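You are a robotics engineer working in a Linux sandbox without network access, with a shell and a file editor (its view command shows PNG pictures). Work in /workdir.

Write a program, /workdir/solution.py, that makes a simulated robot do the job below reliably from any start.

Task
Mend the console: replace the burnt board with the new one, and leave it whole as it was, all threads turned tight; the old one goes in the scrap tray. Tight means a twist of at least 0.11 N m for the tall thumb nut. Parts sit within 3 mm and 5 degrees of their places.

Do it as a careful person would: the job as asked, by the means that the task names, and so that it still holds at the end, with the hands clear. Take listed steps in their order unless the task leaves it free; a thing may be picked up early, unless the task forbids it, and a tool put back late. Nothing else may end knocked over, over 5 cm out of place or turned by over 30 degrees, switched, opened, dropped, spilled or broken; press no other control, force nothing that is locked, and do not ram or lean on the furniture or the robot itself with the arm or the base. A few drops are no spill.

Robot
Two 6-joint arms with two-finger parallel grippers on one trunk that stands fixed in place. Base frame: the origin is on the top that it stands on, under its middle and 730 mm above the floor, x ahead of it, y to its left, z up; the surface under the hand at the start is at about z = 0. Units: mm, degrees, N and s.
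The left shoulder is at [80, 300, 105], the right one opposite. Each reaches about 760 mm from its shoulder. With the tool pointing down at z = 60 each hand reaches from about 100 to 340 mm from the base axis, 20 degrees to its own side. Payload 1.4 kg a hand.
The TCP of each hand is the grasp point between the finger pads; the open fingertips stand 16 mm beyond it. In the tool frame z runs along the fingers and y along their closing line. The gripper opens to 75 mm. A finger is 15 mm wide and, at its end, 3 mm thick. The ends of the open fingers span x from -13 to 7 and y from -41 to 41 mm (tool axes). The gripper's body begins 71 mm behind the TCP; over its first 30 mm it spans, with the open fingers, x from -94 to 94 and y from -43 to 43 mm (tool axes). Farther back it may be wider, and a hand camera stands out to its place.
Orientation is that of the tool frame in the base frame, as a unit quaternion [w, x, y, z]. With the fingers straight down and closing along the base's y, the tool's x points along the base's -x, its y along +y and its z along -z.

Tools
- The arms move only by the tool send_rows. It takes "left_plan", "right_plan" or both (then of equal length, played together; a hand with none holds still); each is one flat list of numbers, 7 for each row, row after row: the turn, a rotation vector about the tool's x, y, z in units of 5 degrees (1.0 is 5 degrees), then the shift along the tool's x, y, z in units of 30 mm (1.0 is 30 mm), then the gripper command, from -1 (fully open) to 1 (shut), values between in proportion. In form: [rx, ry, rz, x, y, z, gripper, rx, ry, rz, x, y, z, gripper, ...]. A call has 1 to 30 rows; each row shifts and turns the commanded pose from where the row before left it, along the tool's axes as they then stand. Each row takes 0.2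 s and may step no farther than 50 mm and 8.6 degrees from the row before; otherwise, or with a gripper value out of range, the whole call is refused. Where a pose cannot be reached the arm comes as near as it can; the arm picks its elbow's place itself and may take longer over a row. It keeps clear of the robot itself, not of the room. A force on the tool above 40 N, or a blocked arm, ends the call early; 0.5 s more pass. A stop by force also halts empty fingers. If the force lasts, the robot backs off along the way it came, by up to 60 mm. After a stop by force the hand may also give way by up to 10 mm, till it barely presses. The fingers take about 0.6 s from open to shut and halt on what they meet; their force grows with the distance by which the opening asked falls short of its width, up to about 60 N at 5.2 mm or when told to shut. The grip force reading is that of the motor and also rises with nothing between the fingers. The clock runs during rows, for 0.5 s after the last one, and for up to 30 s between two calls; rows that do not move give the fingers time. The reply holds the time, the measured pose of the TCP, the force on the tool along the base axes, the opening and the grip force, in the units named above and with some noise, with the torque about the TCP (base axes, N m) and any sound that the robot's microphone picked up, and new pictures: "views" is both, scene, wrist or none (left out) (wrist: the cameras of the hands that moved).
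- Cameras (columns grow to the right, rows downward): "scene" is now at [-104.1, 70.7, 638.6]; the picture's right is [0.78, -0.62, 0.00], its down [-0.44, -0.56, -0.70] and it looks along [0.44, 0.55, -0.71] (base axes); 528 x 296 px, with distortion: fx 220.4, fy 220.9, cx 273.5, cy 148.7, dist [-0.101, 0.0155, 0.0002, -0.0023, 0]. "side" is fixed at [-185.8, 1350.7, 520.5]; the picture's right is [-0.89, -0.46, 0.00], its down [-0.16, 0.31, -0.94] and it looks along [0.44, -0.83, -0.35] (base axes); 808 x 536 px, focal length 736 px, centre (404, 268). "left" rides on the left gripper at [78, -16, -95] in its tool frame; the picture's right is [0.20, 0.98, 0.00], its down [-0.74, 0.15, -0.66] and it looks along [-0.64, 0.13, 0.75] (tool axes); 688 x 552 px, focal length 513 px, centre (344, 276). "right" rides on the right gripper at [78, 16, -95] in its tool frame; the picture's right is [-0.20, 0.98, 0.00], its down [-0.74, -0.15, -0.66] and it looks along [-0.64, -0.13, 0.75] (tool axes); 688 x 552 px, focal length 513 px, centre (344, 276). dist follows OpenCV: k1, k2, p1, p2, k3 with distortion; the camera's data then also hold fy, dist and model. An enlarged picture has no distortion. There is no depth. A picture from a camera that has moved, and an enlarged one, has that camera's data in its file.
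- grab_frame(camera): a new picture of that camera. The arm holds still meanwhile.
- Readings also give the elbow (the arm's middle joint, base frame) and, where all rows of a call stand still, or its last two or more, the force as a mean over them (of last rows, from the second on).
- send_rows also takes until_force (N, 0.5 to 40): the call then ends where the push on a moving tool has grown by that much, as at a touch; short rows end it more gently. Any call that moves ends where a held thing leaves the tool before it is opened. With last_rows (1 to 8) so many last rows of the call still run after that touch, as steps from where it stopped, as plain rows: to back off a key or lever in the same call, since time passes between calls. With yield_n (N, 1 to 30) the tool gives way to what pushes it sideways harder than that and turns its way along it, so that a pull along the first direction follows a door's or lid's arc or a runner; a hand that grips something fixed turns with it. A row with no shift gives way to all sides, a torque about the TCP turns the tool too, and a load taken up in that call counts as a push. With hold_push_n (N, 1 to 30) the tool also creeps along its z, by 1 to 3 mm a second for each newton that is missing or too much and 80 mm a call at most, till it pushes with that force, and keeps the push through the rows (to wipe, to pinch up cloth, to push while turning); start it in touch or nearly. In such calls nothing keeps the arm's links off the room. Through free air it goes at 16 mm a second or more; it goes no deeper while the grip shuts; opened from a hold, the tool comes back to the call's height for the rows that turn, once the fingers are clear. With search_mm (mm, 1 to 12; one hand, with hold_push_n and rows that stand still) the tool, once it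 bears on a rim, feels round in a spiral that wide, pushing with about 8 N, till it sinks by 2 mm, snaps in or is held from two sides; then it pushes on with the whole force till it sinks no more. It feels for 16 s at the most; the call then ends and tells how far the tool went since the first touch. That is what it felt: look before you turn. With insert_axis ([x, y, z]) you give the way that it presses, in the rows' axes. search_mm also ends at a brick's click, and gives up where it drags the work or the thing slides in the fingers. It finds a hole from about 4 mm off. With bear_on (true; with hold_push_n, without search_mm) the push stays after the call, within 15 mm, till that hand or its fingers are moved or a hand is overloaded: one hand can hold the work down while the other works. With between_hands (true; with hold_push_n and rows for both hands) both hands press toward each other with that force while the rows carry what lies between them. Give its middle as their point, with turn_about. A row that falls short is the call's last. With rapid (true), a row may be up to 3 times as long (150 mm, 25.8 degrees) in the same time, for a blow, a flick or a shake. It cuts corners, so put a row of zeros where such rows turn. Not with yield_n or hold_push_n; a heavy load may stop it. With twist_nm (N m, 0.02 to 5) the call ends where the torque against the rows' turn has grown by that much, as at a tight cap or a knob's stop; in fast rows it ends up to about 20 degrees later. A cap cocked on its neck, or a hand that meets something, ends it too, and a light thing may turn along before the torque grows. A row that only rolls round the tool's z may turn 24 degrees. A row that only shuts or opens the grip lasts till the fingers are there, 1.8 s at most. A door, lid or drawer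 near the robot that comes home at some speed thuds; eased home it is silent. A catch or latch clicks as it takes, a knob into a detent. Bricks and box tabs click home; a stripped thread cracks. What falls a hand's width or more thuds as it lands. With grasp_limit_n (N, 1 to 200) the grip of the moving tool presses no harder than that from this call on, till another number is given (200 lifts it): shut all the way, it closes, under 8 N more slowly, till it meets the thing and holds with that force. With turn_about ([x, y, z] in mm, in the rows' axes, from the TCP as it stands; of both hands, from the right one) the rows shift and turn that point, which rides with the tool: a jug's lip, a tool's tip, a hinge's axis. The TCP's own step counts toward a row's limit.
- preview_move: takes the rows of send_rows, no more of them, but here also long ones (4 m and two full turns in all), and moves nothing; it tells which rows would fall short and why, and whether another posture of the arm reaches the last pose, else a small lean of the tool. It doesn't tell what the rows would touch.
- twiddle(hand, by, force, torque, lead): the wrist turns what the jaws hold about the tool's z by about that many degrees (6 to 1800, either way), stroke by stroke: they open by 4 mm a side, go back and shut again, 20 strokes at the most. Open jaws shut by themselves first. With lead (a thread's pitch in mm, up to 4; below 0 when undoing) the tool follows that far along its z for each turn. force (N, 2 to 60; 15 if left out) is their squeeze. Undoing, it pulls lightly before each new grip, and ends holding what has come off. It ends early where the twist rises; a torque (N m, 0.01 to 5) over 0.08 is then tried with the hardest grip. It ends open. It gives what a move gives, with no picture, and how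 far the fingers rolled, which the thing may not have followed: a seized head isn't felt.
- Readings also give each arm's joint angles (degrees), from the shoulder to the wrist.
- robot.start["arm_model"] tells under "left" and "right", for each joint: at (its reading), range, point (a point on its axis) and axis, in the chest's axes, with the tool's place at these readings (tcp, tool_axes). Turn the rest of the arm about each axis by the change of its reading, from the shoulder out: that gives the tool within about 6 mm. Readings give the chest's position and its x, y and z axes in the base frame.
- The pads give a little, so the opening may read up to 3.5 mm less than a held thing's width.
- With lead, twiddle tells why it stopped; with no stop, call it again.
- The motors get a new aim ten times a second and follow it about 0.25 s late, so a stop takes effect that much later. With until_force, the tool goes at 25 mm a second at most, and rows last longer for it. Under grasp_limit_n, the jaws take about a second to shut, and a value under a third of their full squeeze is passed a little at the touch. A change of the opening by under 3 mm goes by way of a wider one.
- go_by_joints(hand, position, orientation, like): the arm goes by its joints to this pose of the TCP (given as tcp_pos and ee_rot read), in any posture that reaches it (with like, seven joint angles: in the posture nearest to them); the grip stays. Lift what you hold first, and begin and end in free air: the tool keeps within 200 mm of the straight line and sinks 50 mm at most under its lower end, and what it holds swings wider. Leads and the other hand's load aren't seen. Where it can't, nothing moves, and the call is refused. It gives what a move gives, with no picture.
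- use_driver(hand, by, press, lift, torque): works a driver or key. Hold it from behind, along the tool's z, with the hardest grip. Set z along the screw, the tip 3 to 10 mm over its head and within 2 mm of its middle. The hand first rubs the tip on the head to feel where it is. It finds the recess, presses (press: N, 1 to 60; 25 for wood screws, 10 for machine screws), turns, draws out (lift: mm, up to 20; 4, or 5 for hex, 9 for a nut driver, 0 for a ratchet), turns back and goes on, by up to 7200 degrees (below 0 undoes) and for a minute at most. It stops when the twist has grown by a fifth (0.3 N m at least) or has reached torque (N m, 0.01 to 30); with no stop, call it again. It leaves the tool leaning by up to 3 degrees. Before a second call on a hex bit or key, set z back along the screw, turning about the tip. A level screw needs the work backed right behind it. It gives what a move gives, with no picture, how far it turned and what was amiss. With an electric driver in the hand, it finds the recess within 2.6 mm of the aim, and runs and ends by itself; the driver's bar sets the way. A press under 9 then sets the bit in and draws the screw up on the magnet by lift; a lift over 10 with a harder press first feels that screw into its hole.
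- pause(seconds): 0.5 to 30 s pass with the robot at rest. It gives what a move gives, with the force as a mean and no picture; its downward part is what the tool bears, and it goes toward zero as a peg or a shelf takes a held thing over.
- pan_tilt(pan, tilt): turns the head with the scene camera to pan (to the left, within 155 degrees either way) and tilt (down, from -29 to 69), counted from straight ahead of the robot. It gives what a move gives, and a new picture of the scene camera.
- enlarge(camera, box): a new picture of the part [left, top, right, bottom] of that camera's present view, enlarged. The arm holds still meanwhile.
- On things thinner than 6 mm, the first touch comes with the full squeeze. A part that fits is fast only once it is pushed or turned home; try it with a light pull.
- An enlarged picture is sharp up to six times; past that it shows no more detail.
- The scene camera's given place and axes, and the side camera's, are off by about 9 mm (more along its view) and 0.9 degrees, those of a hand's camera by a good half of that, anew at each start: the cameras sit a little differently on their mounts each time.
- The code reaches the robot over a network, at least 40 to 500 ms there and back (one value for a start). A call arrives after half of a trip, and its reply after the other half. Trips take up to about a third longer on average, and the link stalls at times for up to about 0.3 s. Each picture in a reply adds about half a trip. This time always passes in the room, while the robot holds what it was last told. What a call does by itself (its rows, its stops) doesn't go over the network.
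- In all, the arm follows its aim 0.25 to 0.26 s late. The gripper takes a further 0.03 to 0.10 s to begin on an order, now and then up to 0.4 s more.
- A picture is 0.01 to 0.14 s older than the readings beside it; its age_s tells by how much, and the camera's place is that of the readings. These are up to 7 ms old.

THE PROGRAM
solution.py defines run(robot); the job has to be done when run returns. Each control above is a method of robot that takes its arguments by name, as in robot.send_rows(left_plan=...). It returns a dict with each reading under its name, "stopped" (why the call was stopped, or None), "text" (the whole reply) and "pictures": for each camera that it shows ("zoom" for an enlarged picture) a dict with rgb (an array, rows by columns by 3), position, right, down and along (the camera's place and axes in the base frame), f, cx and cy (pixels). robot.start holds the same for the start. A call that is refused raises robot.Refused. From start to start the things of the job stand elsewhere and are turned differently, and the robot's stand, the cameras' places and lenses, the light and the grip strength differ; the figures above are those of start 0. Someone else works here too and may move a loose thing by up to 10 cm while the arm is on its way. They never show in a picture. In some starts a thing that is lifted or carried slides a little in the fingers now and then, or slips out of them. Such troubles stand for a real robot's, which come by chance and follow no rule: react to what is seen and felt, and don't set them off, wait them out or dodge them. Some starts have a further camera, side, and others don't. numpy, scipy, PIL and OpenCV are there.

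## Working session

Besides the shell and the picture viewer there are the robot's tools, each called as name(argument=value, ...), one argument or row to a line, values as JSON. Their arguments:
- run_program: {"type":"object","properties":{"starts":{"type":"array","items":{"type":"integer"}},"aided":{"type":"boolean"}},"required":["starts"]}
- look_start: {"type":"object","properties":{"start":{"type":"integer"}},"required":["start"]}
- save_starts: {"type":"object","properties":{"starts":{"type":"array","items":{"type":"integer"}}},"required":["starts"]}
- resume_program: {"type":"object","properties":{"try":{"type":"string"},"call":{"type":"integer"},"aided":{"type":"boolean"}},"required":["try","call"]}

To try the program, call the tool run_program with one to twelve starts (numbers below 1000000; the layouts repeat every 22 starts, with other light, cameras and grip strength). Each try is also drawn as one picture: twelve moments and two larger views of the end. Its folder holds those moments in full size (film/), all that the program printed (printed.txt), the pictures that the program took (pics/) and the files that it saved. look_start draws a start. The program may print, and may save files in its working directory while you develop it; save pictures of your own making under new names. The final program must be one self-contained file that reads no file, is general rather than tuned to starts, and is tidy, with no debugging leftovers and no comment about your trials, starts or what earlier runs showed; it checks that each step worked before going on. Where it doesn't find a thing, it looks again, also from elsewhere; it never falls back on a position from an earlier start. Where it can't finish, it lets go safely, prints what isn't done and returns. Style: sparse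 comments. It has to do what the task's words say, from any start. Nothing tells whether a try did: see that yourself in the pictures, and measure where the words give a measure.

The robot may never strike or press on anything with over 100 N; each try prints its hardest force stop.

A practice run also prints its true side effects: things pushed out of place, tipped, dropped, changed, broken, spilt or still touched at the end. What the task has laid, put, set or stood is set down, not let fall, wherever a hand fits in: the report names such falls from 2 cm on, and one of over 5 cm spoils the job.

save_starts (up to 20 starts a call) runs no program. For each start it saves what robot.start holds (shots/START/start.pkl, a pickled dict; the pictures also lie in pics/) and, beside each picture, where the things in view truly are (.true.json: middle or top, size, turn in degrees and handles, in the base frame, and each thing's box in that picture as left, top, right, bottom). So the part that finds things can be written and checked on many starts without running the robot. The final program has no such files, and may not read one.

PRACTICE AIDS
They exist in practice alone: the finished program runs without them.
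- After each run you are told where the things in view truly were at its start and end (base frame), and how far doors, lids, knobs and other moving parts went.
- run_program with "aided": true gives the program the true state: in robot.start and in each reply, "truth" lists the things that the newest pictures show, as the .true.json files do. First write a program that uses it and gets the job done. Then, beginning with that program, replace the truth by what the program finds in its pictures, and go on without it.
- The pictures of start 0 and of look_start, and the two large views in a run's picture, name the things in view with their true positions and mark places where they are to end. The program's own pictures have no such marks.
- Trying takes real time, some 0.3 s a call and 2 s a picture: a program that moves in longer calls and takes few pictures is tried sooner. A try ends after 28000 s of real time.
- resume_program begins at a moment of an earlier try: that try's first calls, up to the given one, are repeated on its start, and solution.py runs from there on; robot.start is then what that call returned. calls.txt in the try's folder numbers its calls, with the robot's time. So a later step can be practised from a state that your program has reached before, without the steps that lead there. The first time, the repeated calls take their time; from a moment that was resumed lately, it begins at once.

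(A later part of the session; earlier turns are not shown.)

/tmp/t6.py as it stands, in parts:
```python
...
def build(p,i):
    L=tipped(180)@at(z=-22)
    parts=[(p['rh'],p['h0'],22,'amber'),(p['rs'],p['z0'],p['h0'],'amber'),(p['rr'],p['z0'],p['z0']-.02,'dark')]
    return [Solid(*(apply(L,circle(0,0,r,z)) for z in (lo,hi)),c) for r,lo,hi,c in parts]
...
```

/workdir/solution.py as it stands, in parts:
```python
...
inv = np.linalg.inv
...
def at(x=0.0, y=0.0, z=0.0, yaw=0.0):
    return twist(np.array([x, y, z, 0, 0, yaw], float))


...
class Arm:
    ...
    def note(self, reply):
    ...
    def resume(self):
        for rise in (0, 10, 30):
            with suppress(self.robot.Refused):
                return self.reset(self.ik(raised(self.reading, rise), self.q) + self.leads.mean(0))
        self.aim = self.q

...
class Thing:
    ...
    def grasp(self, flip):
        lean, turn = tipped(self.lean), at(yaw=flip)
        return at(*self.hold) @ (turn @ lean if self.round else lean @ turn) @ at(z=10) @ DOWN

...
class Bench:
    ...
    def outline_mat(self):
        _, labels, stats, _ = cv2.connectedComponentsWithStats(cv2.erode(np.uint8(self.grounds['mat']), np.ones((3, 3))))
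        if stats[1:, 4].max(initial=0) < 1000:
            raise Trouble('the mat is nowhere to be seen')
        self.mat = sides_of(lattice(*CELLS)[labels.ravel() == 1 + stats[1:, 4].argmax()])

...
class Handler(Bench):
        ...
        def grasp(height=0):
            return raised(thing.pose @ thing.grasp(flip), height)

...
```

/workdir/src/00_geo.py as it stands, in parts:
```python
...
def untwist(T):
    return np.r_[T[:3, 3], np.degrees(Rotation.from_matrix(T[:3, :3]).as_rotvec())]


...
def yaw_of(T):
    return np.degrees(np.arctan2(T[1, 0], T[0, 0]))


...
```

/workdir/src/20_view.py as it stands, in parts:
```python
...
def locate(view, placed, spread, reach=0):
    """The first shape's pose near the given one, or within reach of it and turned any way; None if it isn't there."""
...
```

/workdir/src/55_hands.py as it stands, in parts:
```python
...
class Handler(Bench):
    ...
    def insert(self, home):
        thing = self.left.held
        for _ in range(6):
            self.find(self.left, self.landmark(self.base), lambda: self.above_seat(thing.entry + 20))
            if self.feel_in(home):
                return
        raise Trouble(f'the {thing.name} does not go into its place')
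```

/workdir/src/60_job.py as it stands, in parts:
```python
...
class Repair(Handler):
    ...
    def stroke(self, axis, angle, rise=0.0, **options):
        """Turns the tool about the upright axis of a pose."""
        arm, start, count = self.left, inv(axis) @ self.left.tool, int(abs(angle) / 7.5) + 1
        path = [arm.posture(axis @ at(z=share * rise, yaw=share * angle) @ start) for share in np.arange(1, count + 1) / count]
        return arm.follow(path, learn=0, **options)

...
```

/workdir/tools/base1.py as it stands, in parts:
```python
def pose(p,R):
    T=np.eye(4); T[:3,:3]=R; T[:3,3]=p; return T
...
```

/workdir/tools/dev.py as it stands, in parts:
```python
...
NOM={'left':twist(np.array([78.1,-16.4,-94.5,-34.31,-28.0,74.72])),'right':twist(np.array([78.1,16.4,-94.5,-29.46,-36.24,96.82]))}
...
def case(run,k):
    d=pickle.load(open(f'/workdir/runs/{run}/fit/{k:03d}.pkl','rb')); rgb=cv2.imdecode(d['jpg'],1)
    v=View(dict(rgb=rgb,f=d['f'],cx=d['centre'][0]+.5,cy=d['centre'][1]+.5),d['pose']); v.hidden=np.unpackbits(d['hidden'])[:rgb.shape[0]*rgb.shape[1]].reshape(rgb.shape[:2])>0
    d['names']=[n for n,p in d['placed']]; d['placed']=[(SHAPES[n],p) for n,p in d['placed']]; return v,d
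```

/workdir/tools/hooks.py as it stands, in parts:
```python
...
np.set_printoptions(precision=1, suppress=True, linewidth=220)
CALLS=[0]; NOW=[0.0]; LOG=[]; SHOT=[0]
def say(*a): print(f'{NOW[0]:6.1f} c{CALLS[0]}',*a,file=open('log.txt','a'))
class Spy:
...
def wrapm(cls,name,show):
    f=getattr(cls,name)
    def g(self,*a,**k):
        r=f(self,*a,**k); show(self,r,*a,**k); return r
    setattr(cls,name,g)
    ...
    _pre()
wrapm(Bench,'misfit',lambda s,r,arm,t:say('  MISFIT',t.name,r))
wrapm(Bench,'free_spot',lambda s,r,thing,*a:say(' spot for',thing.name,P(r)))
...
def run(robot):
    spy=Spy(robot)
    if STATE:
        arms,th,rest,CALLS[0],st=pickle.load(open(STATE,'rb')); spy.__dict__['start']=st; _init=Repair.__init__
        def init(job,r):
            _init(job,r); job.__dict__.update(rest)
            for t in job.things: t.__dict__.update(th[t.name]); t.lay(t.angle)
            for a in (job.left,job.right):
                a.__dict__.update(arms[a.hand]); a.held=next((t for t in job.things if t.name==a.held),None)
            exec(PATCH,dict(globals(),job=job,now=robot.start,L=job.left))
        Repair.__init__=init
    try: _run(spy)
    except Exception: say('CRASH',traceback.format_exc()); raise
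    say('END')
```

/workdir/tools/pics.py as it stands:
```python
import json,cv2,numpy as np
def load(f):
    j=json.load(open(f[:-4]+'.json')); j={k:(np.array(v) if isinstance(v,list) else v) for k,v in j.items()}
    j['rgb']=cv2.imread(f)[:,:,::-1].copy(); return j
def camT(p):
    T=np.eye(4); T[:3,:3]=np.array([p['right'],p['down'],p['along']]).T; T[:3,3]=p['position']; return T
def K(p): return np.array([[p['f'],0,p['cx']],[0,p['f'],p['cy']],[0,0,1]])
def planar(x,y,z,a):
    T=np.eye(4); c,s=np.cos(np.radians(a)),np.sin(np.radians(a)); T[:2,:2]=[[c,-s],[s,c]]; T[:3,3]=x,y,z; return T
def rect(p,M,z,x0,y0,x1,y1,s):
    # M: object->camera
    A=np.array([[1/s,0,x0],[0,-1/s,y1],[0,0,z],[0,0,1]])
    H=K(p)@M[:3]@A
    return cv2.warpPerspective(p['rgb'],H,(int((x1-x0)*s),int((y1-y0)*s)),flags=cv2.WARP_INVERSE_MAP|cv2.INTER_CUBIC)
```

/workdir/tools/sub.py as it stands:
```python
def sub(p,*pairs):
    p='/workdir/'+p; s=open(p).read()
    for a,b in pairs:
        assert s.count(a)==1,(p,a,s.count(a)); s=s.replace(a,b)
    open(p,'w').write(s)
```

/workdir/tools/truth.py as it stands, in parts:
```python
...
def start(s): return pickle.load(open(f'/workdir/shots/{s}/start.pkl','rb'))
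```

```bash
cd /workdir && export OMP_NUM_THREADS=1 && PYTHONPATH=tools python3 - <<'E'
from sub import sub
sub('tools/hooks.py',("""    spy=Spy(robot)
    if STATE:""","""    global FIRST,LAST,STATE,PATCH
    spy=Spy(robot)
    if CASES and robot.start['t']>1:
        FIRST,LAST,STATE,PATCH=CASES[min(CASES,key=lambda t:abs(t-robot.start['t']))]
    if STATE:"""),("CALLS=[0];","CASES={}; CALLS=[0];"),
("wrapm(Bench,'misfit',lambda s,r,arm,t:say","wrapm(Bench,'misfit',lambda s,r,arm,t,*a:say"))
E
cat > tools/build.sh <<'E'
#!/bin/bash
# build.sh final | dev [first last]   (resumed runs pick their state from tools/resume.py by time)
cd /workdir; cat src/*.py > solution.py
if [ "$1" != final ]; then cat tools/hooks.py tools/resume.py >> solution.py; echo "FIRST,LAST,STATE,PATCH=${2:-0},${3:-99},'',''" >> solution.py; fi
python3 -m py_compile solution.py
E
cat > tools/resume.py <<'E'
def _st(run,k): return f'/workdir/runs/{run}/state{k}.pkl'
_SYNC='L.note(now); L.aim=L.q+L.leads.mean(0); job.outline_mat(); job.nut.seat=at(-18,-28,19.8)\n'
def _lost(x,y): return _SYNC+f'L.opening=0; L.held=None; L.in_hand=inv(job.nut.grasp(0)); job.nut.seated=False; job.nut.lost=True; job.nut.pose=at({x},{y},60)\n'
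CASES={493.6:(6,6,_st('023_start117',6),_lost(298,309)),
       320.7:(3,4,_st('023_start112',3),_lost(336,318)),
       1539.7:(7,9,_st('023_start113',7),_SYNC),
       1072.0:(7,9,_st('023_start115',7),_SYNC)}
E
tools/build.sh dev
```

```text
(no output)
```

resume_program(
  try="023_start117",
  call=233,
)

```text
start 117: the program ran to its end; ended at 970 s after 216 calls; force stops 0; side effects: none; picture: runs/024_start117/film.png
truly, at the start (base frame, mm): console base middle [334.0, 218.0, 21.0], turned -86.0 degrees; new board middle [296.0, -82.0, 14.0], turned 165.0 degrees; top shell middle [334.0, 218.0, 47.0], turned -86.0 degrees; game cartridge middle [358.0, 220.0, 57.0], turned -86.0 degrees; scrap tray top [356.0, 405.0, 10.0], turned 97.0 degrees; project mat middle [365.0, 270.0, 6.0], turned -90.0 degrees; orange t-shirt middle [436.0, -217.0, 32.0], its own corners (two of the hem, then the upper outer ends) [[440.0, -296.0, 1.0], [432.0, -224.0, 1.0], [534.0, -168.0, 1.0], [359.0, -272.0, 1.0]], the middle of its top edge [458.0, -133.0, 5.0], 20% lying open; scrap tray middle [356.0, 405.0, 17.0], turned 97.0 degrees; console leaflet middle [646.0, 261.0, 133.0], turned -90.0 degrees; project mat middle [395.0, 180.0, -247.0], turned -90.0 degrees
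truly, at the end (base frame, mm): console base middle [334.0, 220.0, 21.0], turned -87.0 degrees; new board middle [304.0, 256.0, 28.0], turned -86.0 degrees; tall thumb nut middle [305.0, 236.0, 33.0], turned 73.0 degrees; top shell middle [167.0, 93.0, 21.0], turned -67.0 degrees; game cartridge middle [479.0, 224.0, 45.0], turned -87.0 degrees; burnt board middle [354.0, 408.0, 18.0], turned 96.0 degrees; scrap tray top [356.0, 405.0, 10.0], turned 97.0 degrees; project mat middle [365.0, 270.0, 6.0], turned -90.0 degrees; orange t-shirt middle [436.0, -217.0, 32.0], its own corners (two of the hem, then the upper outer ends) [[440.0, -296.0, 1.0], [432.0, -224.0, 1.0], [534.0, -168.0, 1.0], [359.0, -272.0, 1.0]], the middle of its top edge [458.0, -133.0, 5.0], 20% lying open; scrap tray middle [356.0, 405.0, 17.0], turned 97.0 degrees; console leaflet middle [646.0, 261.0, 133.0], turned -90.0 degrees; project mat middle [395.0, 180.0, -247.0], turned -90.0 degrees
```

```bash
cd /workdir; ls runs | tail -3
```

```text
023_start120
023_start121
024_start117
```

```bash
cd /workdir && W=170 tools/lg 024_start117 400 "mv follow\|mv stroke\|mv settle" | head -120
```

```text
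 0.0 c221 > regroup
 0.0 c221 > recover left thumb nut
 495.4 c222 mv go 4 [299.5 309.5 105.8 87.2 -2.4 -0.3] err [2.6 0.4 1. 0.1 -0.8 0.3] F [0.5 0.1 -2. ] M -0.05 gap 0.0
 497.0 c223 grip (60,) 60.0 [297.7 308.6 106.1 87.3 -2. -0.2]
 497.0 c223 > hunt left thumb nut
 501.6 c224 mv go 17 [267.5 306.5 133.4 3.4 0.4 0.3] err [-0.5 -1.4 -1.6 -0.4 0.4 1.3] F [-2.4 0.4 -1.1] M 0.0 gap 75.0
 501.6 c225 fit#0 thumb nut NONE
 501.6 c225 fit#1 thumb nut NONE
 501.6 c225 fit#2 thumb nut@77 0.64 [-7.7 52.2 -1.8 0. -0. 44.6]
 501.6 c225 fit#3 thumb nut@77 0.52 [-12.8 47.5 -20.5 -0. 0. 42.4]
 501.6 c225 fit#4 thumb nut@180 NONE
 501.6 c225 fit#5 thumb nut@180 NONE
 501.6 c225 fit#6 thumb nut@77 0.68 [0.2 -0.4 -0.4 0. -0. -2.3]
 501.6 c225 see thumb nut [290.7 361. 3.8 42.3] 2.3 bend [-0.9 1.1]
 501.6 c225 SCAN thumb nut True 77.0 [290.7 361. 3.8 42.3]
 501.6 c225 STEP 6 turn the thumb nut tight
 501.6 c225 > stand_up thumb nut
 507.9 c226 mv go 9 [282.9 358.4 66.4 42.3 1.8 0.5] err [-7.8 -2.6 0.6 -0.6 1.8 -0. ] F [0.2 -0.6 1.1] M 0.01 gap 50.0
 507.9 c227 fit#7 thumb nut@77 0.61 [-6.8 5.5 2.4 -0. 0. -1.1]
 507.9 c227 see thumb nut [281.9 360.5 6.2 41.3] 8.8 bend [-0.9 1.1]
 511.7 c228 mv go 4 [283.4 360.9 41.8 41.5 -0.2 -0.2] err [1.5 0.4 -0.4 0.2 -0.2 0.2] F [2.3 0.3 -0.8] M 0.01 gap 38.0
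 514.3 c231 fit#8 thumb nut@77 0.49 [5.6 -2.4 -0.4 0. -0. 0.1]
 514.3 c231 see thumb nut [287.7 362.4 5.8 41.4] 6.1 bend [-0.9 1.1]
 516.7 c232 mv go 1 [286.5 362.1 70.3 41.8 -1. -0.4] err [5.2 1.7 1.5 0.3 -1.2 0.2] F [-0.2 -0.8 -1.3] M -0.01 gap 38.0
 518.0 c233 mv go 1 [284.8 360.9 69.3 41.3 0.6 0.1] err [-2.9 -1.5 1.5 -0.1 0.6 -0. ] F [-1.3 -0.6 -1. ] M 0.04 gap 50.0
 518.0 c234 fit#9 thumb nut@77 0.59 [1.1 -0.8 0.1 0. 0. 2.2]
 518.0 c234 see thumb nut [289. 362.5 5.9 43.6] 2.6 bend [-0.9 1.1]
 522.0 c235 mv go 4 [287.8 361.4 39.4 43.9 0.3 0.2] err [-1.2 -1.1 -2.5 -0.2 0.3 0.4] F [0. 0.6 1.2] M 0.03 gap 38.0
 523.2 c237 fit#10 thumb nut@77 0.43 [-1.4 0.3 0.8 0. -0. -1. ]
 523.2 c237 see thumb nut [287.8 361.8 6.7 42.5] 1.7 bend [-0.9 1.1]
 526.1 c238 mv go 4 [286.3 362.1 32.3 42.5 0.2 0. ] err [-1.5 0.3 5.6 -0. 0.2 -0.1] F [1.4 0.2 6.7] M 0.03 gap 38.0
 532.2 c242 grip (0, 30) 18.0 [285.9 359.6 24.7 42.7 0.4 0.5]
 533.6 c243 mv go 2 [284.9 359.5 27.7 42.8 0.9 0.4] err [-1. -0.1 -5. 0. 0.5 0.1] F [0.5 -0.1 -1.1] M -0.02 gap 18.0
 535.4 c244 mv go 4 [285.9 359.5 35.3 42.6 0.5 0.7] err [0. -0.1 -5.4 -0.2 0.2 -0.1] F [-1.1 -1.5 -2.4] M 0.03 gap 18.0
 536.7 c245 mv go 1 [285.8 359.8 35.3 42.6 0.6 0.4] err [-0.1 0.2 -1.4 0. 0.3 -0.1] F [0.5 0.8 -0.8] M 0.0 gap 18.0
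 536.7 c245 > put_aside left
 536.7 c249 spot for thumb nut [255. 450. 6. 82.6]
 542.1 c250 mv go 10 [249.8 445.2 35.3 82.5 1.2 1.2] err [-5. -3. -11.6 -1. 1.2 -0.1] F [0.3 -0.2 -0.9] M -0.02 gap 18.0
 542.1 c251 fit#11 thumb nut@77 0.48 [3.3 -0.3 3.1 0.2 -0.1 0. ]
 542.1 c251 fit#12 thumb nut@77 0.49 [6.3 -0. 6.1 0.1 -1.5 -0.1]
 542.1 c251 fit#13 thumb nut@77 0.47 [6.5 0. 9.1 0. 6.2 -0.1]
 542.1 c251 fit#14 thumb nut@77 NONE
 542.1 c251 fit#15 thumb nut@77 0.49 [2.9 -0.4 -2.2 0.2 -0.2 0.1]
 542.1 c251 HELD off [-216.4 -43.6 -11. -1.4 1.9 168.8] inhand [10.5 0.4 4. 0.1 -34.7 0.1]
 545.9 c252 mv go 1 [250.5 442.6 33.7 82.9 0.4 0.5] err [-3.4 -2.3 -4.2 -0.1 0.5 0.4] F [1.1 1.1 0.5] M -0.03 gap 18.0
 547.6 c253 mv touch 1 [255.3 445.7 27.8 82.9 -0.2 0.4] err [1.4 0.8 -2.9 -0.1 -0.1 0.4] F [-0.9 -1.2 0.1] M 0.06 gap 18.0
 549.4 c254 mv touch 1 [253. 444.3 26.4 82.7 0.1 0.6] err [-0.9 -0.6 -1.3 -0.2 0.2 0.2] F [1.2 1.4 0.2] M 0.03 gap 18.0
 551.1 c255 mv touch 1 [251.8 443.5 25.3 82.5 0.2 0.8] err [-2.1 -1.4 0.6 -0.5 0.3 -0.1] F [-0.3 -0.3 3.4] M 0.04 gap 18.0
 552.8 c256 mv touch 1 [251.9 443.5 25.1 82.5 0.2 0.8] err [-2. -1.4 3.4 -0.5 0.3 -0.1] F [-0.9 -0. 6.6] M -0.04 gap 18.0
 552.8 c256 touch -1.8449386092278495
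 555.5 c258 grip (34.2,) 34.0 [251.9 443.4 25.7 82.5 0.2 0.8]
 557.4 c259 mv go 5 [252.7 444. 58.3 82.5 -0.2 0.4] err [0.8 0.6 -1.4 0.4 -0.4 -0. ] F [0.3 -0.1 -1.1] M 0.01 gap 34.0
 557.4 c260 fit#16 thumb nut@77 0.57 [0.7 -0.7 1.1 -0. -0. 0.6]
 557.4 c260 see thumb nut [253.6 449. 5.2 83.1] 1.2 bend [-0.9 1.1]
 557.4 c260 > hunt left thumb nut
 561.5 c261 mv go 10 [231.3 430.1 136. 37.9 -0.3 -0. ] err [1.4 -0.7 1. 0. -0.3 0.4] F [0.5 0. -1.4] M 0.03 gap 75.0
 561.5 c262 fit#17 thumb nut NONE
 561.5 c262 fit#18 thumb nut NONE
 561.5 c262 fit#19 thumb nut@77 0.89 [-0.5 0. -1.6 0. -0. -2.7]
 561.5 c262 fit#20 thumb nut@77 NONE
 561.5 c262 fit#21 thumb nut@180 NONE
 561.5 c262 fit#22 thumb nut@180 NONE
 561.5 c262 fit#23 thumb nut@77 0.87 [0.1 -0.1 -0.4 -0. 0. -0.2]
 561.5 c262 see thumb nut [253.7 448.7 4. 80.2] 0.3 bend [-0.9 1.1]
 561.5 c262 SCAN thumb nut True 77.0 [253.7 448.7 4. 80.2]
 570.8 c265 mv go 16 [252.7 452.1 63.2 79.7 6. 32.9] err [-2. -2.3 -1. -0.7 0.1 -0.6] F [-0.4 -2.8 -1.1] M 0.01 gap 50.0
 570.8 c266 fit#24 thumb nut@77 0.70 [-6. 4.4 0.9 -0. -0. 1.5]
 570.8 c266 see thumb nut [248.4 443.5 4.9 81.8] 7.6 bend [-0.9 1.1]
 574.8 c267 mv go 4 [247.8 445.9 38.9 82.1 4.9 33.3] err [-1.4 -3.3 -0.1 -0.9 0.4 0.1] F [-0.9 0.9 0.8] M -0.03 gap 37.8
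 576.2 c269 fit#25 thumb nut@77 0.56 [3. -0.2 1.2 -0. -0. 0.2]
 576.2 c269 see thumb nut [249. 446.4 6.1 82. ] 3.0 bend [-0.9 1.1]
 579.0 c270 mv go 4 [250.4 451.8 26.2 81.9 4.3 32.5] err [0.6 -0.3 2. 0.1 -0.3 0.1] F [0.2 -0.1 2. ] M 0.02 gap 37.8
 581.1 c271 grip (0, 30) 18.0 [249.8 452.3 24.7 82. 4.4 32.4]
 582.7 c272 mv go 3 [251.7 454.3 29.2 82. 4. 32.1] err [1.9 2. -3.5 0.3 -0.3 0.2] F [0.6 0.4 -1.5] M -0.01 gap 18.0
 584.3 c273 mv go 3 [251.4 454.4 37.7 81.7 3.8 31.8] err [1.6 2.1 -3. 0.7 -0.6 0. ] F [0.4 -0.7 -2.7] M 0.01 gap 18.0
 585.6 c274 mv go 1 [249.7 452.2 37.2 82.3 4.2 32.3] err [-0.1 -0.1 -0.5 0.1 -0. 0.3] F [0.6 0. 1.2] M 0.02 gap 18.0
 585.6 c274 > put_aside left
 585.6 c275 spot for thumb nut [255. 420. 6. 82.]
 591.3 c276 mv go 20 [254.2 412. 47.7 81.9 -3.8 -32.5] err [0.3 -0.4 -1. -0.2 0.7 0.3] F [-0.2 1. 1.1] M -0.03 gap 18.0
 591.3 c277 fit#26 thumb nut@7 0.77 [0.7 0.1 -0.1 0.1 -2.3 -0.1]
 591.3 c277 HELD off [-186.4 -41. -4.4 3.1 0.9 168.6] inhand [7.3 -0. 1. 0.1 -32.8 -0.1]
 593.7 c278 mv go 1 [255.4 413.7 46.7 82.2 -4.4 -31.5] err [1.4 0.9 2.6 0.9 -0. 0.1] F [3. -0.9 -0.2] M 0.02 gap 18.0
 595.5 c279 mv touch 1 [254.1 413. 44.4 82.2 -4.5 -30.8] err [0.1 0.2 0.7 0. -0.1 -0. ] F [1.9 -0.6 0.2] M 0.05 gap 18.0
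 597.2 c280 mv touch 1 [253.7 411.8 38.4 81.7 -4.1 -30.7] err [-0.3 -1. -2.3 -0.1 0.4 -0.1] F [-0.1 -0.2 1.3] M -0.01 gap 18.0
 598.9 c281 mv touch 1 [253.2 412.8 38.2 82.1 -3.9 -30.6] err [-0.8 -0. 0.5 -0.2 0.4 0.2] F [1.6 -0. 0.4] M 0.03 gap 18.0
 600.6 c282 mv touch 1 [255.3 412.6 36.6 82.3 -4.8 -30.9] err [1.3 -0.2 1.9 0.1 -0.4 -0.1] F [1.6 0. 0.2] M 0.05 gap 18.0
 602.3 c283 mv touch 1 [254.2 413.3 33.8 82.2 -4.6 -30.8] err [0.2 0.5 2.1 0.1 -0.2 -0.1] F [-1. -1.5 5.3] M 0.02 gap 18.0
 604.0 c284 mv touch 1 [254.9 412.8 33.4 82.2 -4.6 -30.9] err [0.9 -0. 4.7 0.2 -0.3 -0.1] F [-2.3 -2. 9.5] M -0.05 gap 18.0
 604.0 c284 touch 0.25665827704880684
 607.0 c286 grip (34.2,) 34.0 [255.1 413.3 34.3 82.3 -4.6 -30.9]
 609.0 c287 mv go 5 [258.6 414.4 71.8 83.1 -5.6 -31.3] err [3.5 1.1 3.5 0.4 -1.2 -0. ] F [-0.4 0.4 -1.7] M 0.0 gap 34.0
 609.0 c288 fit#27 thumb nut@7 NONE
 609.0 c288 see thumb nut [256. 420.1 6.3 81.9] None bend [-0.9 1.1]
 609.0 c288 > recover left thumb nut
 611.9 c289 mv go 4 [258.8 414.7 97.4 83.3 -5.8 -31.3] err [0.2 0.3 0.6 0. -0.3 0. ] F [0.9 0.2 -1.4] M 0.02 gap 34.0
 613.8 c290 grip (60,) 60.0 [257.2 413.7 97.4 82.9 -5.5 -31.3]
 613.8 c290 > hunt left thumb nut
 618.7 c291 mv go 18 [230.5 405.3 135.6 31.9 -0.3 -0.2] err [0.1 0.9 0.6 0.2 -0.3 0.5] F [-1.3 -1.7 -1.6] M 0.04 gap 75.0
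 618.7 c292 fit#28 thumb nut 0.82 [-1.9 2.8 1.9 -0. -0. -0.3]
 618.7 c292 fit#29 thumb nut 0.88 [-3.8 4.4 -23.4 -0. -0. -0.3]
 618.7 c292 fit#30 thumb nut@77 NONE
 618.7 c292 fit#31 thumb nut@77 NONE
 618.7 c292 fit#32 thumb nut@180 NONE
 618.7 c292 fit#33 thumb nut@180 NONE
 618.7 c292 fit#34 thumb nut 0.85 [1.5 -1.3 -3.5 -0. -0. -0.3]
 618.7 c292 see thumb nut [252.6 418.2 9. 81.3] 2.0 bend [-0.9 1.1]
 618.7 c292 SCAN thumb nut True 0.0 [252.6 418.2 9. 81.3]
 618.7 c292 > hunt left thumb nut
 624.4 c293 mv go 1 [225.4 401.2 134.8 31.3 0.4 0.4] err [-1.6 -1.3 -0.2 -0.4 0.4 -0.2] F [2. 0.7 -0.2] M 0.02 gap 75.0
 624.4 c294 fit#35 thumb nut 0.85 [-1.4 -0.6 2.4 -0. -0. 0.1]
 624.4 c294 fit#36 thumb nut 0.93 [-3.3 1.1 -23. -0. -0. 0.3]
 624.4 c294 fit#37 thumb nut@77 NONE
 624.4 c294 fit#38 thumb nut@77 NONE
 624.4 c294 fit#39 thumb nut@180 NONE
 624.4 c294 fit#40 thumb nut@180 NONE
 624.4 c294 fit#41 thumb nut 0.85 [1.6 -1.4 -3.7 -0. -0. 0.1]
 624.4 c294 see thumb nut [252.6 416.5 9.3 81.7] 2.1 bend [-0.9 1.1]
 624.4 c294 SCAN thumb nut True 0.0 [252.6 416.5 9.3 81.7]
 631.5 c295 mv go 4 [250.4 418. 76.1 22.6 0.2 0.1] err [-2.1 1.5 -0.5 -0.1 0.3 0.9] F [0.7 0.6 0.8] M 0.02 gap 50.0
 631.5 c296 fit#42 thumb nut 0.90 [-0.3 1.5 -1.5 0. 0. -0.4]
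```

View /workdir/runs/024_start117/film.png

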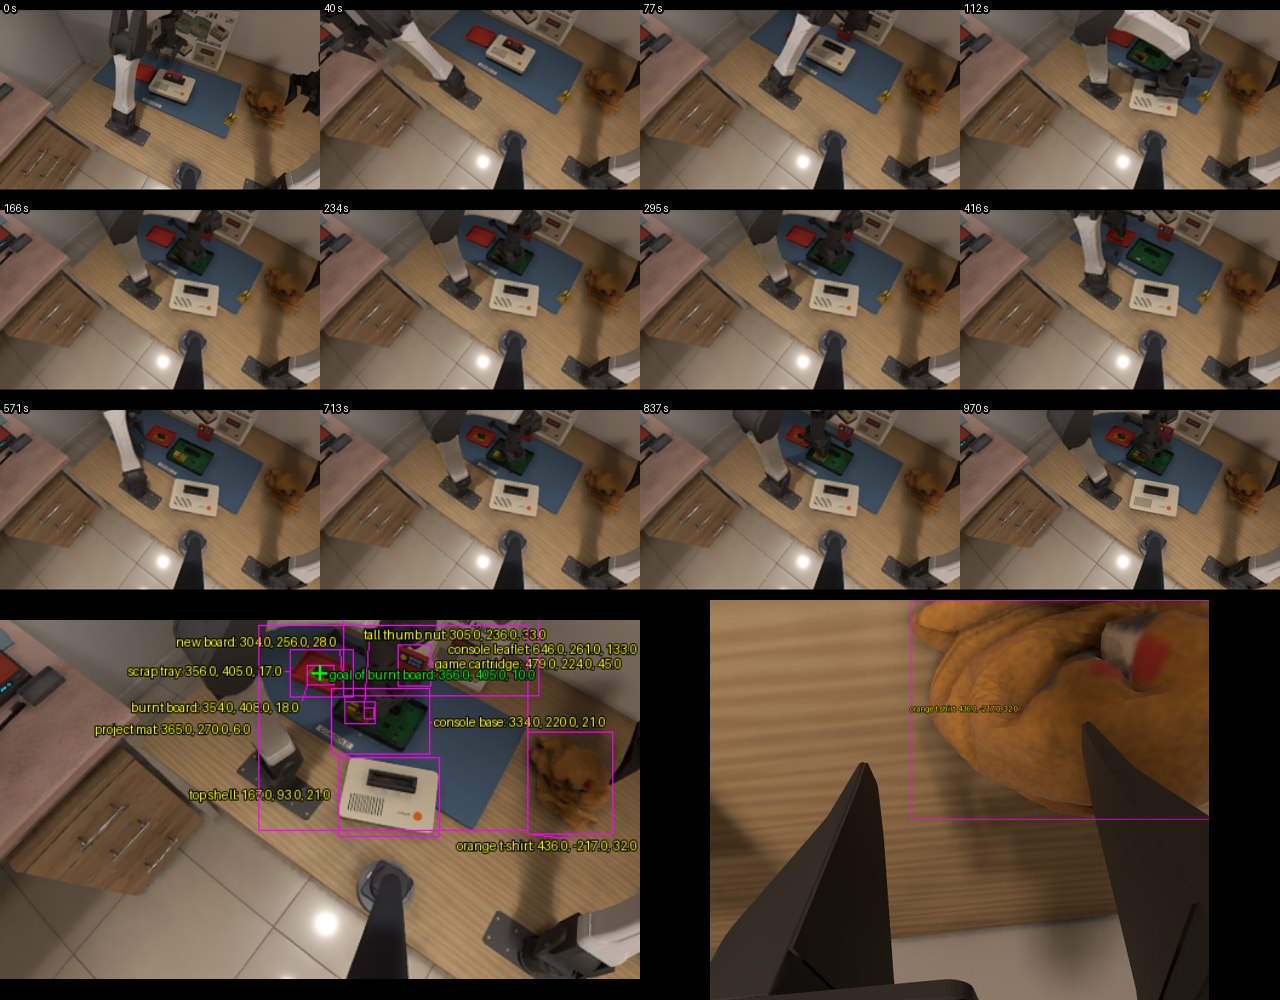

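```bash
cd /workdir && W=170 tools/lg 024_start117 400 "mv follow\|mv settle" | sed -n '121,175p'; echo ...; W=170 tools/lg 024_start117 22
```

```text
 631.5 c296 see thumb nut [251.1 416.4 7.8 81.3] 1.5 bend [-0.9 1.1]
 634.7 c297 mv go 4 [251.6 416.7 47.5 21. -0.3 -0.1] err [0.5 0.3 -1.6 0.1 -0.3 -0.3] F [-0.2 0.4 0.7] M 0.03 gap 38.0
 634.7 c298 fit#43 thumb nut 0.85 [1.8 -2.1 -1.9 0. 0. -0.2]
 634.7 c298 see thumb nut [253.4 417.9 5.9 81. ] 2.8 bend [-0.9 1.1]
 637.5 c299 mv go 5 [254.4 417.4 32.1 20.9 -0.1 -0.1] err [0.9 -0.5 0.9 0.1 -0.1 -0.2] F [-0.8 1.1 0.9] M -0.01 gap 38.0
 639.6 c300 grip (0, 30) 19.0 [253.5 417.2 30.6 21. -0.1 -0.2]
 640.9 c301 mv go 2 [255.5 417.8 37.6 21. -0.2 -0.2] err [2. 0.6 -1. 0. -0.1 -0. ] F [-0.8 0.4 -2. ] M -0.03 gap 19.0
 642.1 c302 mv go 2 [253.7 417.2 41. 21. 0.1 -0. ] err [0.2 0. -1.6 -0.2 0.2 0. ] F [0.1 -0.1 -2.3] M -0.04 gap 19.0
 642.1 c302 > insert 
 645.9 c303 mv go 14 [308.3 237.2 73. 86.8 0.3 0.1] err [0.6 -0.2 -1.2 -0.3 0.3 -0.9] F [0.1 0.8 0.2] M 0.0 gap 19.0
 645.9 c304 fit#44 thumb nut 0.73 [1.1 0.1 0.9 0.2 0.3 -0. ]
 645.9 c304 HELD off [0.7 -0.4 22.5 0.5 0.6 -0.9] inhand [0.5 -0. -0. 0.2 -0.4 -0. ]
 645.9 c304 fit#45 console 0.59 [2.7 -4.2 -0.5 -0.5 -0.1 -1. ]
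 645.9 c304 see console [332.8 217.5 5. -87.3] 5.1 bend [-0.9 1.1]
 645.9 c304 > feel_in 
 649.8 c305 mv go 1 [304.5 234.4 66.6 87.1 0. -0.6] err [0.6 0.7 -0.3 0.2 0.2 0.4] F [1.9 0.9 0.7] M -0.02 gap 19.0
 649.8 c306 fit#46 thumb nut 0.63 [0.9 0.2 -1.7 -0.2 3.4 -0. ]
 649.8 c306 fit#47 thumb nut 0.61 [0.5 0.1 5.3 -0. 0. -0. ]
 649.8 c306 fit#48 thumb nut 0.59 [2.3 0.5 7.4 -0.4 6.5 0. ]
 649.8 c306 fit#49 thumb nut NONE
 649.8 c306 fit#50 thumb nut NONE
 649.8 c306 HELD off [1.6 -0.2 14.8 -0.1 3.2 0.4] inhand [3. -0.3 -1.6 -0.2 -3.8 -0. ]
 649.8 c306 fit#51 console 0.68 [-0.2 0.4 0.2 -0.6 -0.2 0.7]
 649.8 c306 see console [333.1 217.7 5.1 -86.7] 0.8 bend [-0.9 1.1]
 654.8 c307 mv go 2 [304.6 230. 61.8 87. -0. -3.5] err [0.3 -1.1 -0.8 -0.3 0. -0.4] F [-0.3 0.5 0.2] M -0.03 gap 19.0
 654.8 c308 fit#52 thumb nut 0.81 [-0.7 0.2 1.3 0.2 -3.4 -0. ]
 654.8 c308 HELD off [-1.9 -0.4 11.3 0.3 -3.2 -0.4] inhand [0.7 -0.1 -0.3 0.2 -0.4 -0. ]
 654.8 c308 fit#53 console 0.63 [0.9 1.1 -0.2 -0.1 -0.3 -0.2]
 654.8 c308 see console [334.3 216.9 4.9 -86.9] 1.4 bend [-0.9 1.1]
 657.8 c309 mv go 2 [305. 234.6 56. 87.5 0. -1.4] err [-0.4 2. -1.2 1. 0.2 0.3] F [1.6 -1.2 0. ] M 0.02 gap 19.0
 657.8 c310 fit#54 thumb nut 0.87 [0. 0.1 0. 0.1 -0.1 -0. ]
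 657.8 c310 HELD off [2.5 0.6 5.7 0.2 -1.1 0.3] inhand [0.7 -0.1 -0.3 0.1 -0.3 -0. ]
 657.8 c310 fit#55 console 0.70 [-4.3 -0.1 -0.7 -0.6 0.1 0.8]
 657.8 c310 see console [333.9 221.2 4.3 -86.1] 4.4 bend [-0.9 1.1]
 661.0 c311 mv go 1 [305.7 235.9 56.2 87.6 -0.4 -0.3] err [0.9 -0.6 0.7 -0. -0.3 -0.4] F [2. -0.7 -0.2] M 0.03 gap 19.0
 661.0 c312 fit#56 thumb nut 0.75 [0.1 0. -0.1 -0.1 -0.2 0. ]
 661.0 c312 HELD off [-0.5 -1.1 6.4 -0.5 -0.1 -0.3] inhand [0.8 -0.1 -0.4 -0.1 -0.2 0. ]
 661.0 c312 fit#57 console 0.74 [2.1 1. 1.6 -0.4 -0.3 -0.2]
 661.0 c312 see console [335.4 219.4 5.9 -86.3] 2.3 bend [-0.5 0.8]
 664.0 c313 mv go 1 [308.6 235.1 59.1 87.7 -0.7 -0.1] err [2.3 0.3 1.9 -0. -0.8 0. ] F [-2.9 -0.9 -1.5] M 0.0 gap 19.0
 664.0 c314 fit#58 thumb nut 0.75 [-0.1 0.1 0.1 0. 0.1 0. ]
 664.0 c314 HELD off [0.3 -2.6 7.7 -0.7 0. 0. ] inhand [0.7 -0.1 -0.3 0. -0.2 0. ]
 664.0 c314 fit#59 console 0.70 [-0.4 0.7 -0.8 0.3 0.2 -0. ]
 664.0 c314 see console [335.8 219.7 5.1 -86.3] 0.5 bend [-0.8 1. ]
 667.5 c315 mv go 1 [306.7 234.4 56.7 87.7 -0. -0. ] err [-0.1 -0.7 0.4 -0.2 0. 0.1] F [-0.6 0.8 0.8] M 0.02 gap 19.0
 667.5 c316 fit#60 thumb nut 0.66 [-0.1 0.2 0.1 0.2 0.2 -0. ]
 667.5 c316 fit#61 thumb nut 0.68 [0.5 0.3 5. 0.1 0.6 -0. ]
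 667.5 c316 fit#62 thumb nut NONE
 667.5 c316 fit#63 thumb nut NONE
 667.5 c316 fit#64 thumb nut 0.65 [-0.7 -0.1 -4.9 0.2 -0.2 0. ]
 667.5 c316 HELD off [-0.9 0.1 6.3 0.2 0.4 0. ] inhand [0.7 -0.1 -0.3 0.2 -0.4 -0. ]
 667.5 c316 fit#65 console 0.73 [1.1 -1.9 0.3 -0.3 0. -0.4]
 667.5 c316 see console [334.2 218.4 5.5 -86.7] 2.1 bend [-0.8 0.8]
 672.4 c317 mv go 1 [303.9 234.2 55.6 87.4 -0.1 -0.4] err [-1.4 0.1 -1.1 -0. 0.2 0.1] F [1.7 -0.1 0.2] M 0.02 gap 19.0
 672.4 c318 fit#66 thumb nut 0.83 [-0. 0.1 0.1 0.1 -0.1 -0. ]
...
 933.1 c419 see console [333.6 220. 5.4 -87.5] 0.5 bend [-0.7 0.6]
 936.0 c420 mv go 3 [304.1 236.6 50.6 87.4 0.1 -0.1] err [-0.7 -0.1 0.1 0.1 0.1 -0.1] F [0.6 -0.6 0.8] M -0.04 gap 37.8
 938.1 c421 grip (0, 30) 19.0 [305.9 237.2 49.2 87.7 -0.4 -0.2]
 940.0 c422 mv push 2 [306.2 237.7 49.1 87.8 -0.4 -0.2] err [0.3 0.5 2.9 -0. -0. 0.1] F [0.8 -0.1 7.2] M 0.05 gap 19.0
 946.3 c423 ! send_rows {'stopped': 'stopped in row 23 (left hand): the torque grew by the amount asked; the commanded pose is now the measured one'}
 947.5 c424 mv stroke 28 [306.3 234.5 49.8 -65.2 -0.2 1.7] err [-0.4 -3.5 4.7 -2.3 -0.4 51. ] F [0.4 -2.4 1.2] M 0.17 gap 19.0
 949.2 c425 mv stroke 1 [304.7 234. 49.8 -69.7 -0.5 2.5] err [-1.3 -0.5 0. -0.8 -0.4 0.5] F [3.2 -2.4 1.6] M 0.17 gap 19.0
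 950.9 c426 mv stroke 1 [304.2 234.4 49.9 -74.4 -0.5 3.1] err [-0.2 0.2 0.1 -0.6 -0.3 0.2] F [3.8 -1.4 0.3] M 0.14 gap 19.0
 952.7 c427 mv stroke 1 [304.1 234.9 50. -79.3 -0.6 3.8] err [0.2 0.3 0.1 -0.6 -0.3 0.1] F [3.1 -1.6 0.9] M 0.16 gap 19.0
 955.0 c428 mv stroke 1 [303.7 235.8 49.9 -84.6 -0.7 4.2] err [-0.1 0.7 -0.1 -0.4 -0.5 -0.3] F [3.5 -1.4 0.8] M 0.16 gap 18.8
 956.7 c429 mv stroke 1 [303.7 235.6 50. -89.8 -1. 4.9] err [0.2 -0.4 0.1 -0.7 -0.7 -0.1] F [3.9 -1.4 0.9] M 0.12 gap 18.5
 958.9 c430 mv stroke 1 [303.9 236.3 49.9 -95.6 -1.1 5.3] err [0.4 0.5 -0.1 -0.3 -0.6 -0.8] F [3.2 -1. 1.5] M 0.1 gap 18.0
 960.7 c431 mv stroke 1 [304.6 237.5 49.9 -100.7 -1.1 5.5] err [0.8 1. 0. -0.1 -0.5 -0. ] F [3.5 -1.1 1.3] M 0.24 gap 18.0
 962.4 c432 mv stroke 1 [305. 238.6 49.8 -105.1 -1.3 6.3] err [0.4 0.9 -0.1 -0.7 -0.6 0.7] F [3.8 -2.7 1.9] M 0.26 gap 18.0
 964.1 c433 mv stroke 1 [305. 238.6 50. -109.4 -1.4 7. ] err [-0.1 -0.1 0.2 -0.6 -0.6 0.7] F [4. -2.7 0.6] M 0.32 gap 18.2
 966.9 c435 grip (34.2,) 34.2 [306.3 238.6 50.1 -109.6 -1.6 7. ]
 968.8 c436 mv go 5 [305.8 239.8 84.3 -109.8 -1.9 7.2] err [-0.5 1.2 0.2 -0.1 -0.4 -0.2] F [-0.5 -0.1 -0.3] M 0.01 gap 34.2
 968.8 c437 fit#78 console 0.84 [1. 4.4 1.6 0.4 -0.8 1.2]
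 968.8 c437 see console [337.5 220.1 6.5 -86.3] 4.0 bend [-0.1 1.2]
 968.8 c437 fit#79 thumb nut 0.74 [0.3 -0. 0.7 0. 0. -0.1]
 968.8 c437 MISFIT thumb nut [0.3 -0. 0.7 0. 0. -0.1]
 968.8 c437 END
```

```bash
cd /workdir && export OMP_NUM_THREADS=1 && cat > /tmp/t7.py <<'E'
import sys,time; sys.path.insert(0,'/workdir/tools'); exec(open('/workdir/tools/dev.py').read())
v,d=case('023_start110',76); print(d['names'],d['share'],d['call'])
S,p=d['placed'][0]
import re
for slide in (0,6,12,18,-6):
    ax=inv(NOM['left'])
    g=ax@at(z=slide)@inv(ax)@p
    q,s=locate(v,[(S,g)],np.array([3,.6,3,1,6,1])); print(slide,s,None if q is None else untwist(inv(p)@q))
E
python3 /tmp/t7.py
```

```text
['cartridge'] 0.5 423
0 0.5 None
6 0.5 None
12 0.8879662479302664 [  0.57  -0.21 -17.48  -0.19   1.22   0.15]
18 0.8924878186622066 [  0.25  -0.39 -17.73  -0.29   1.37   0.14]
-6 0.5 None
```

```bash
cd /workdir && export OMP_NUM_THREADS=1 && PYTHONPATH=tools python3 - <<'E'
from sub import sub
sub('src/60_job.py',("""        arm, start, count = self.left, inv(axis) @ self.left.tool, int(abs(angle) / 7.5) + 1
""","""        arm, count = self.left, int(abs(angle) / 7.5) + 1
        now = inv(axis) @ arm.tool @ arm.in_hand
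        start = at(z=now[2, 3], yaw=yaw_of(now)) @ inv(arm.in_hand)
"""),("Turns the tool about the upright axis of a pose.","Turns the held nut about the upright axis of a pose."))
E
tools/build.sh dev; rm -rf /tmp/src_025; cp -r src /tmp/src_025
```

```text
(no output)
```

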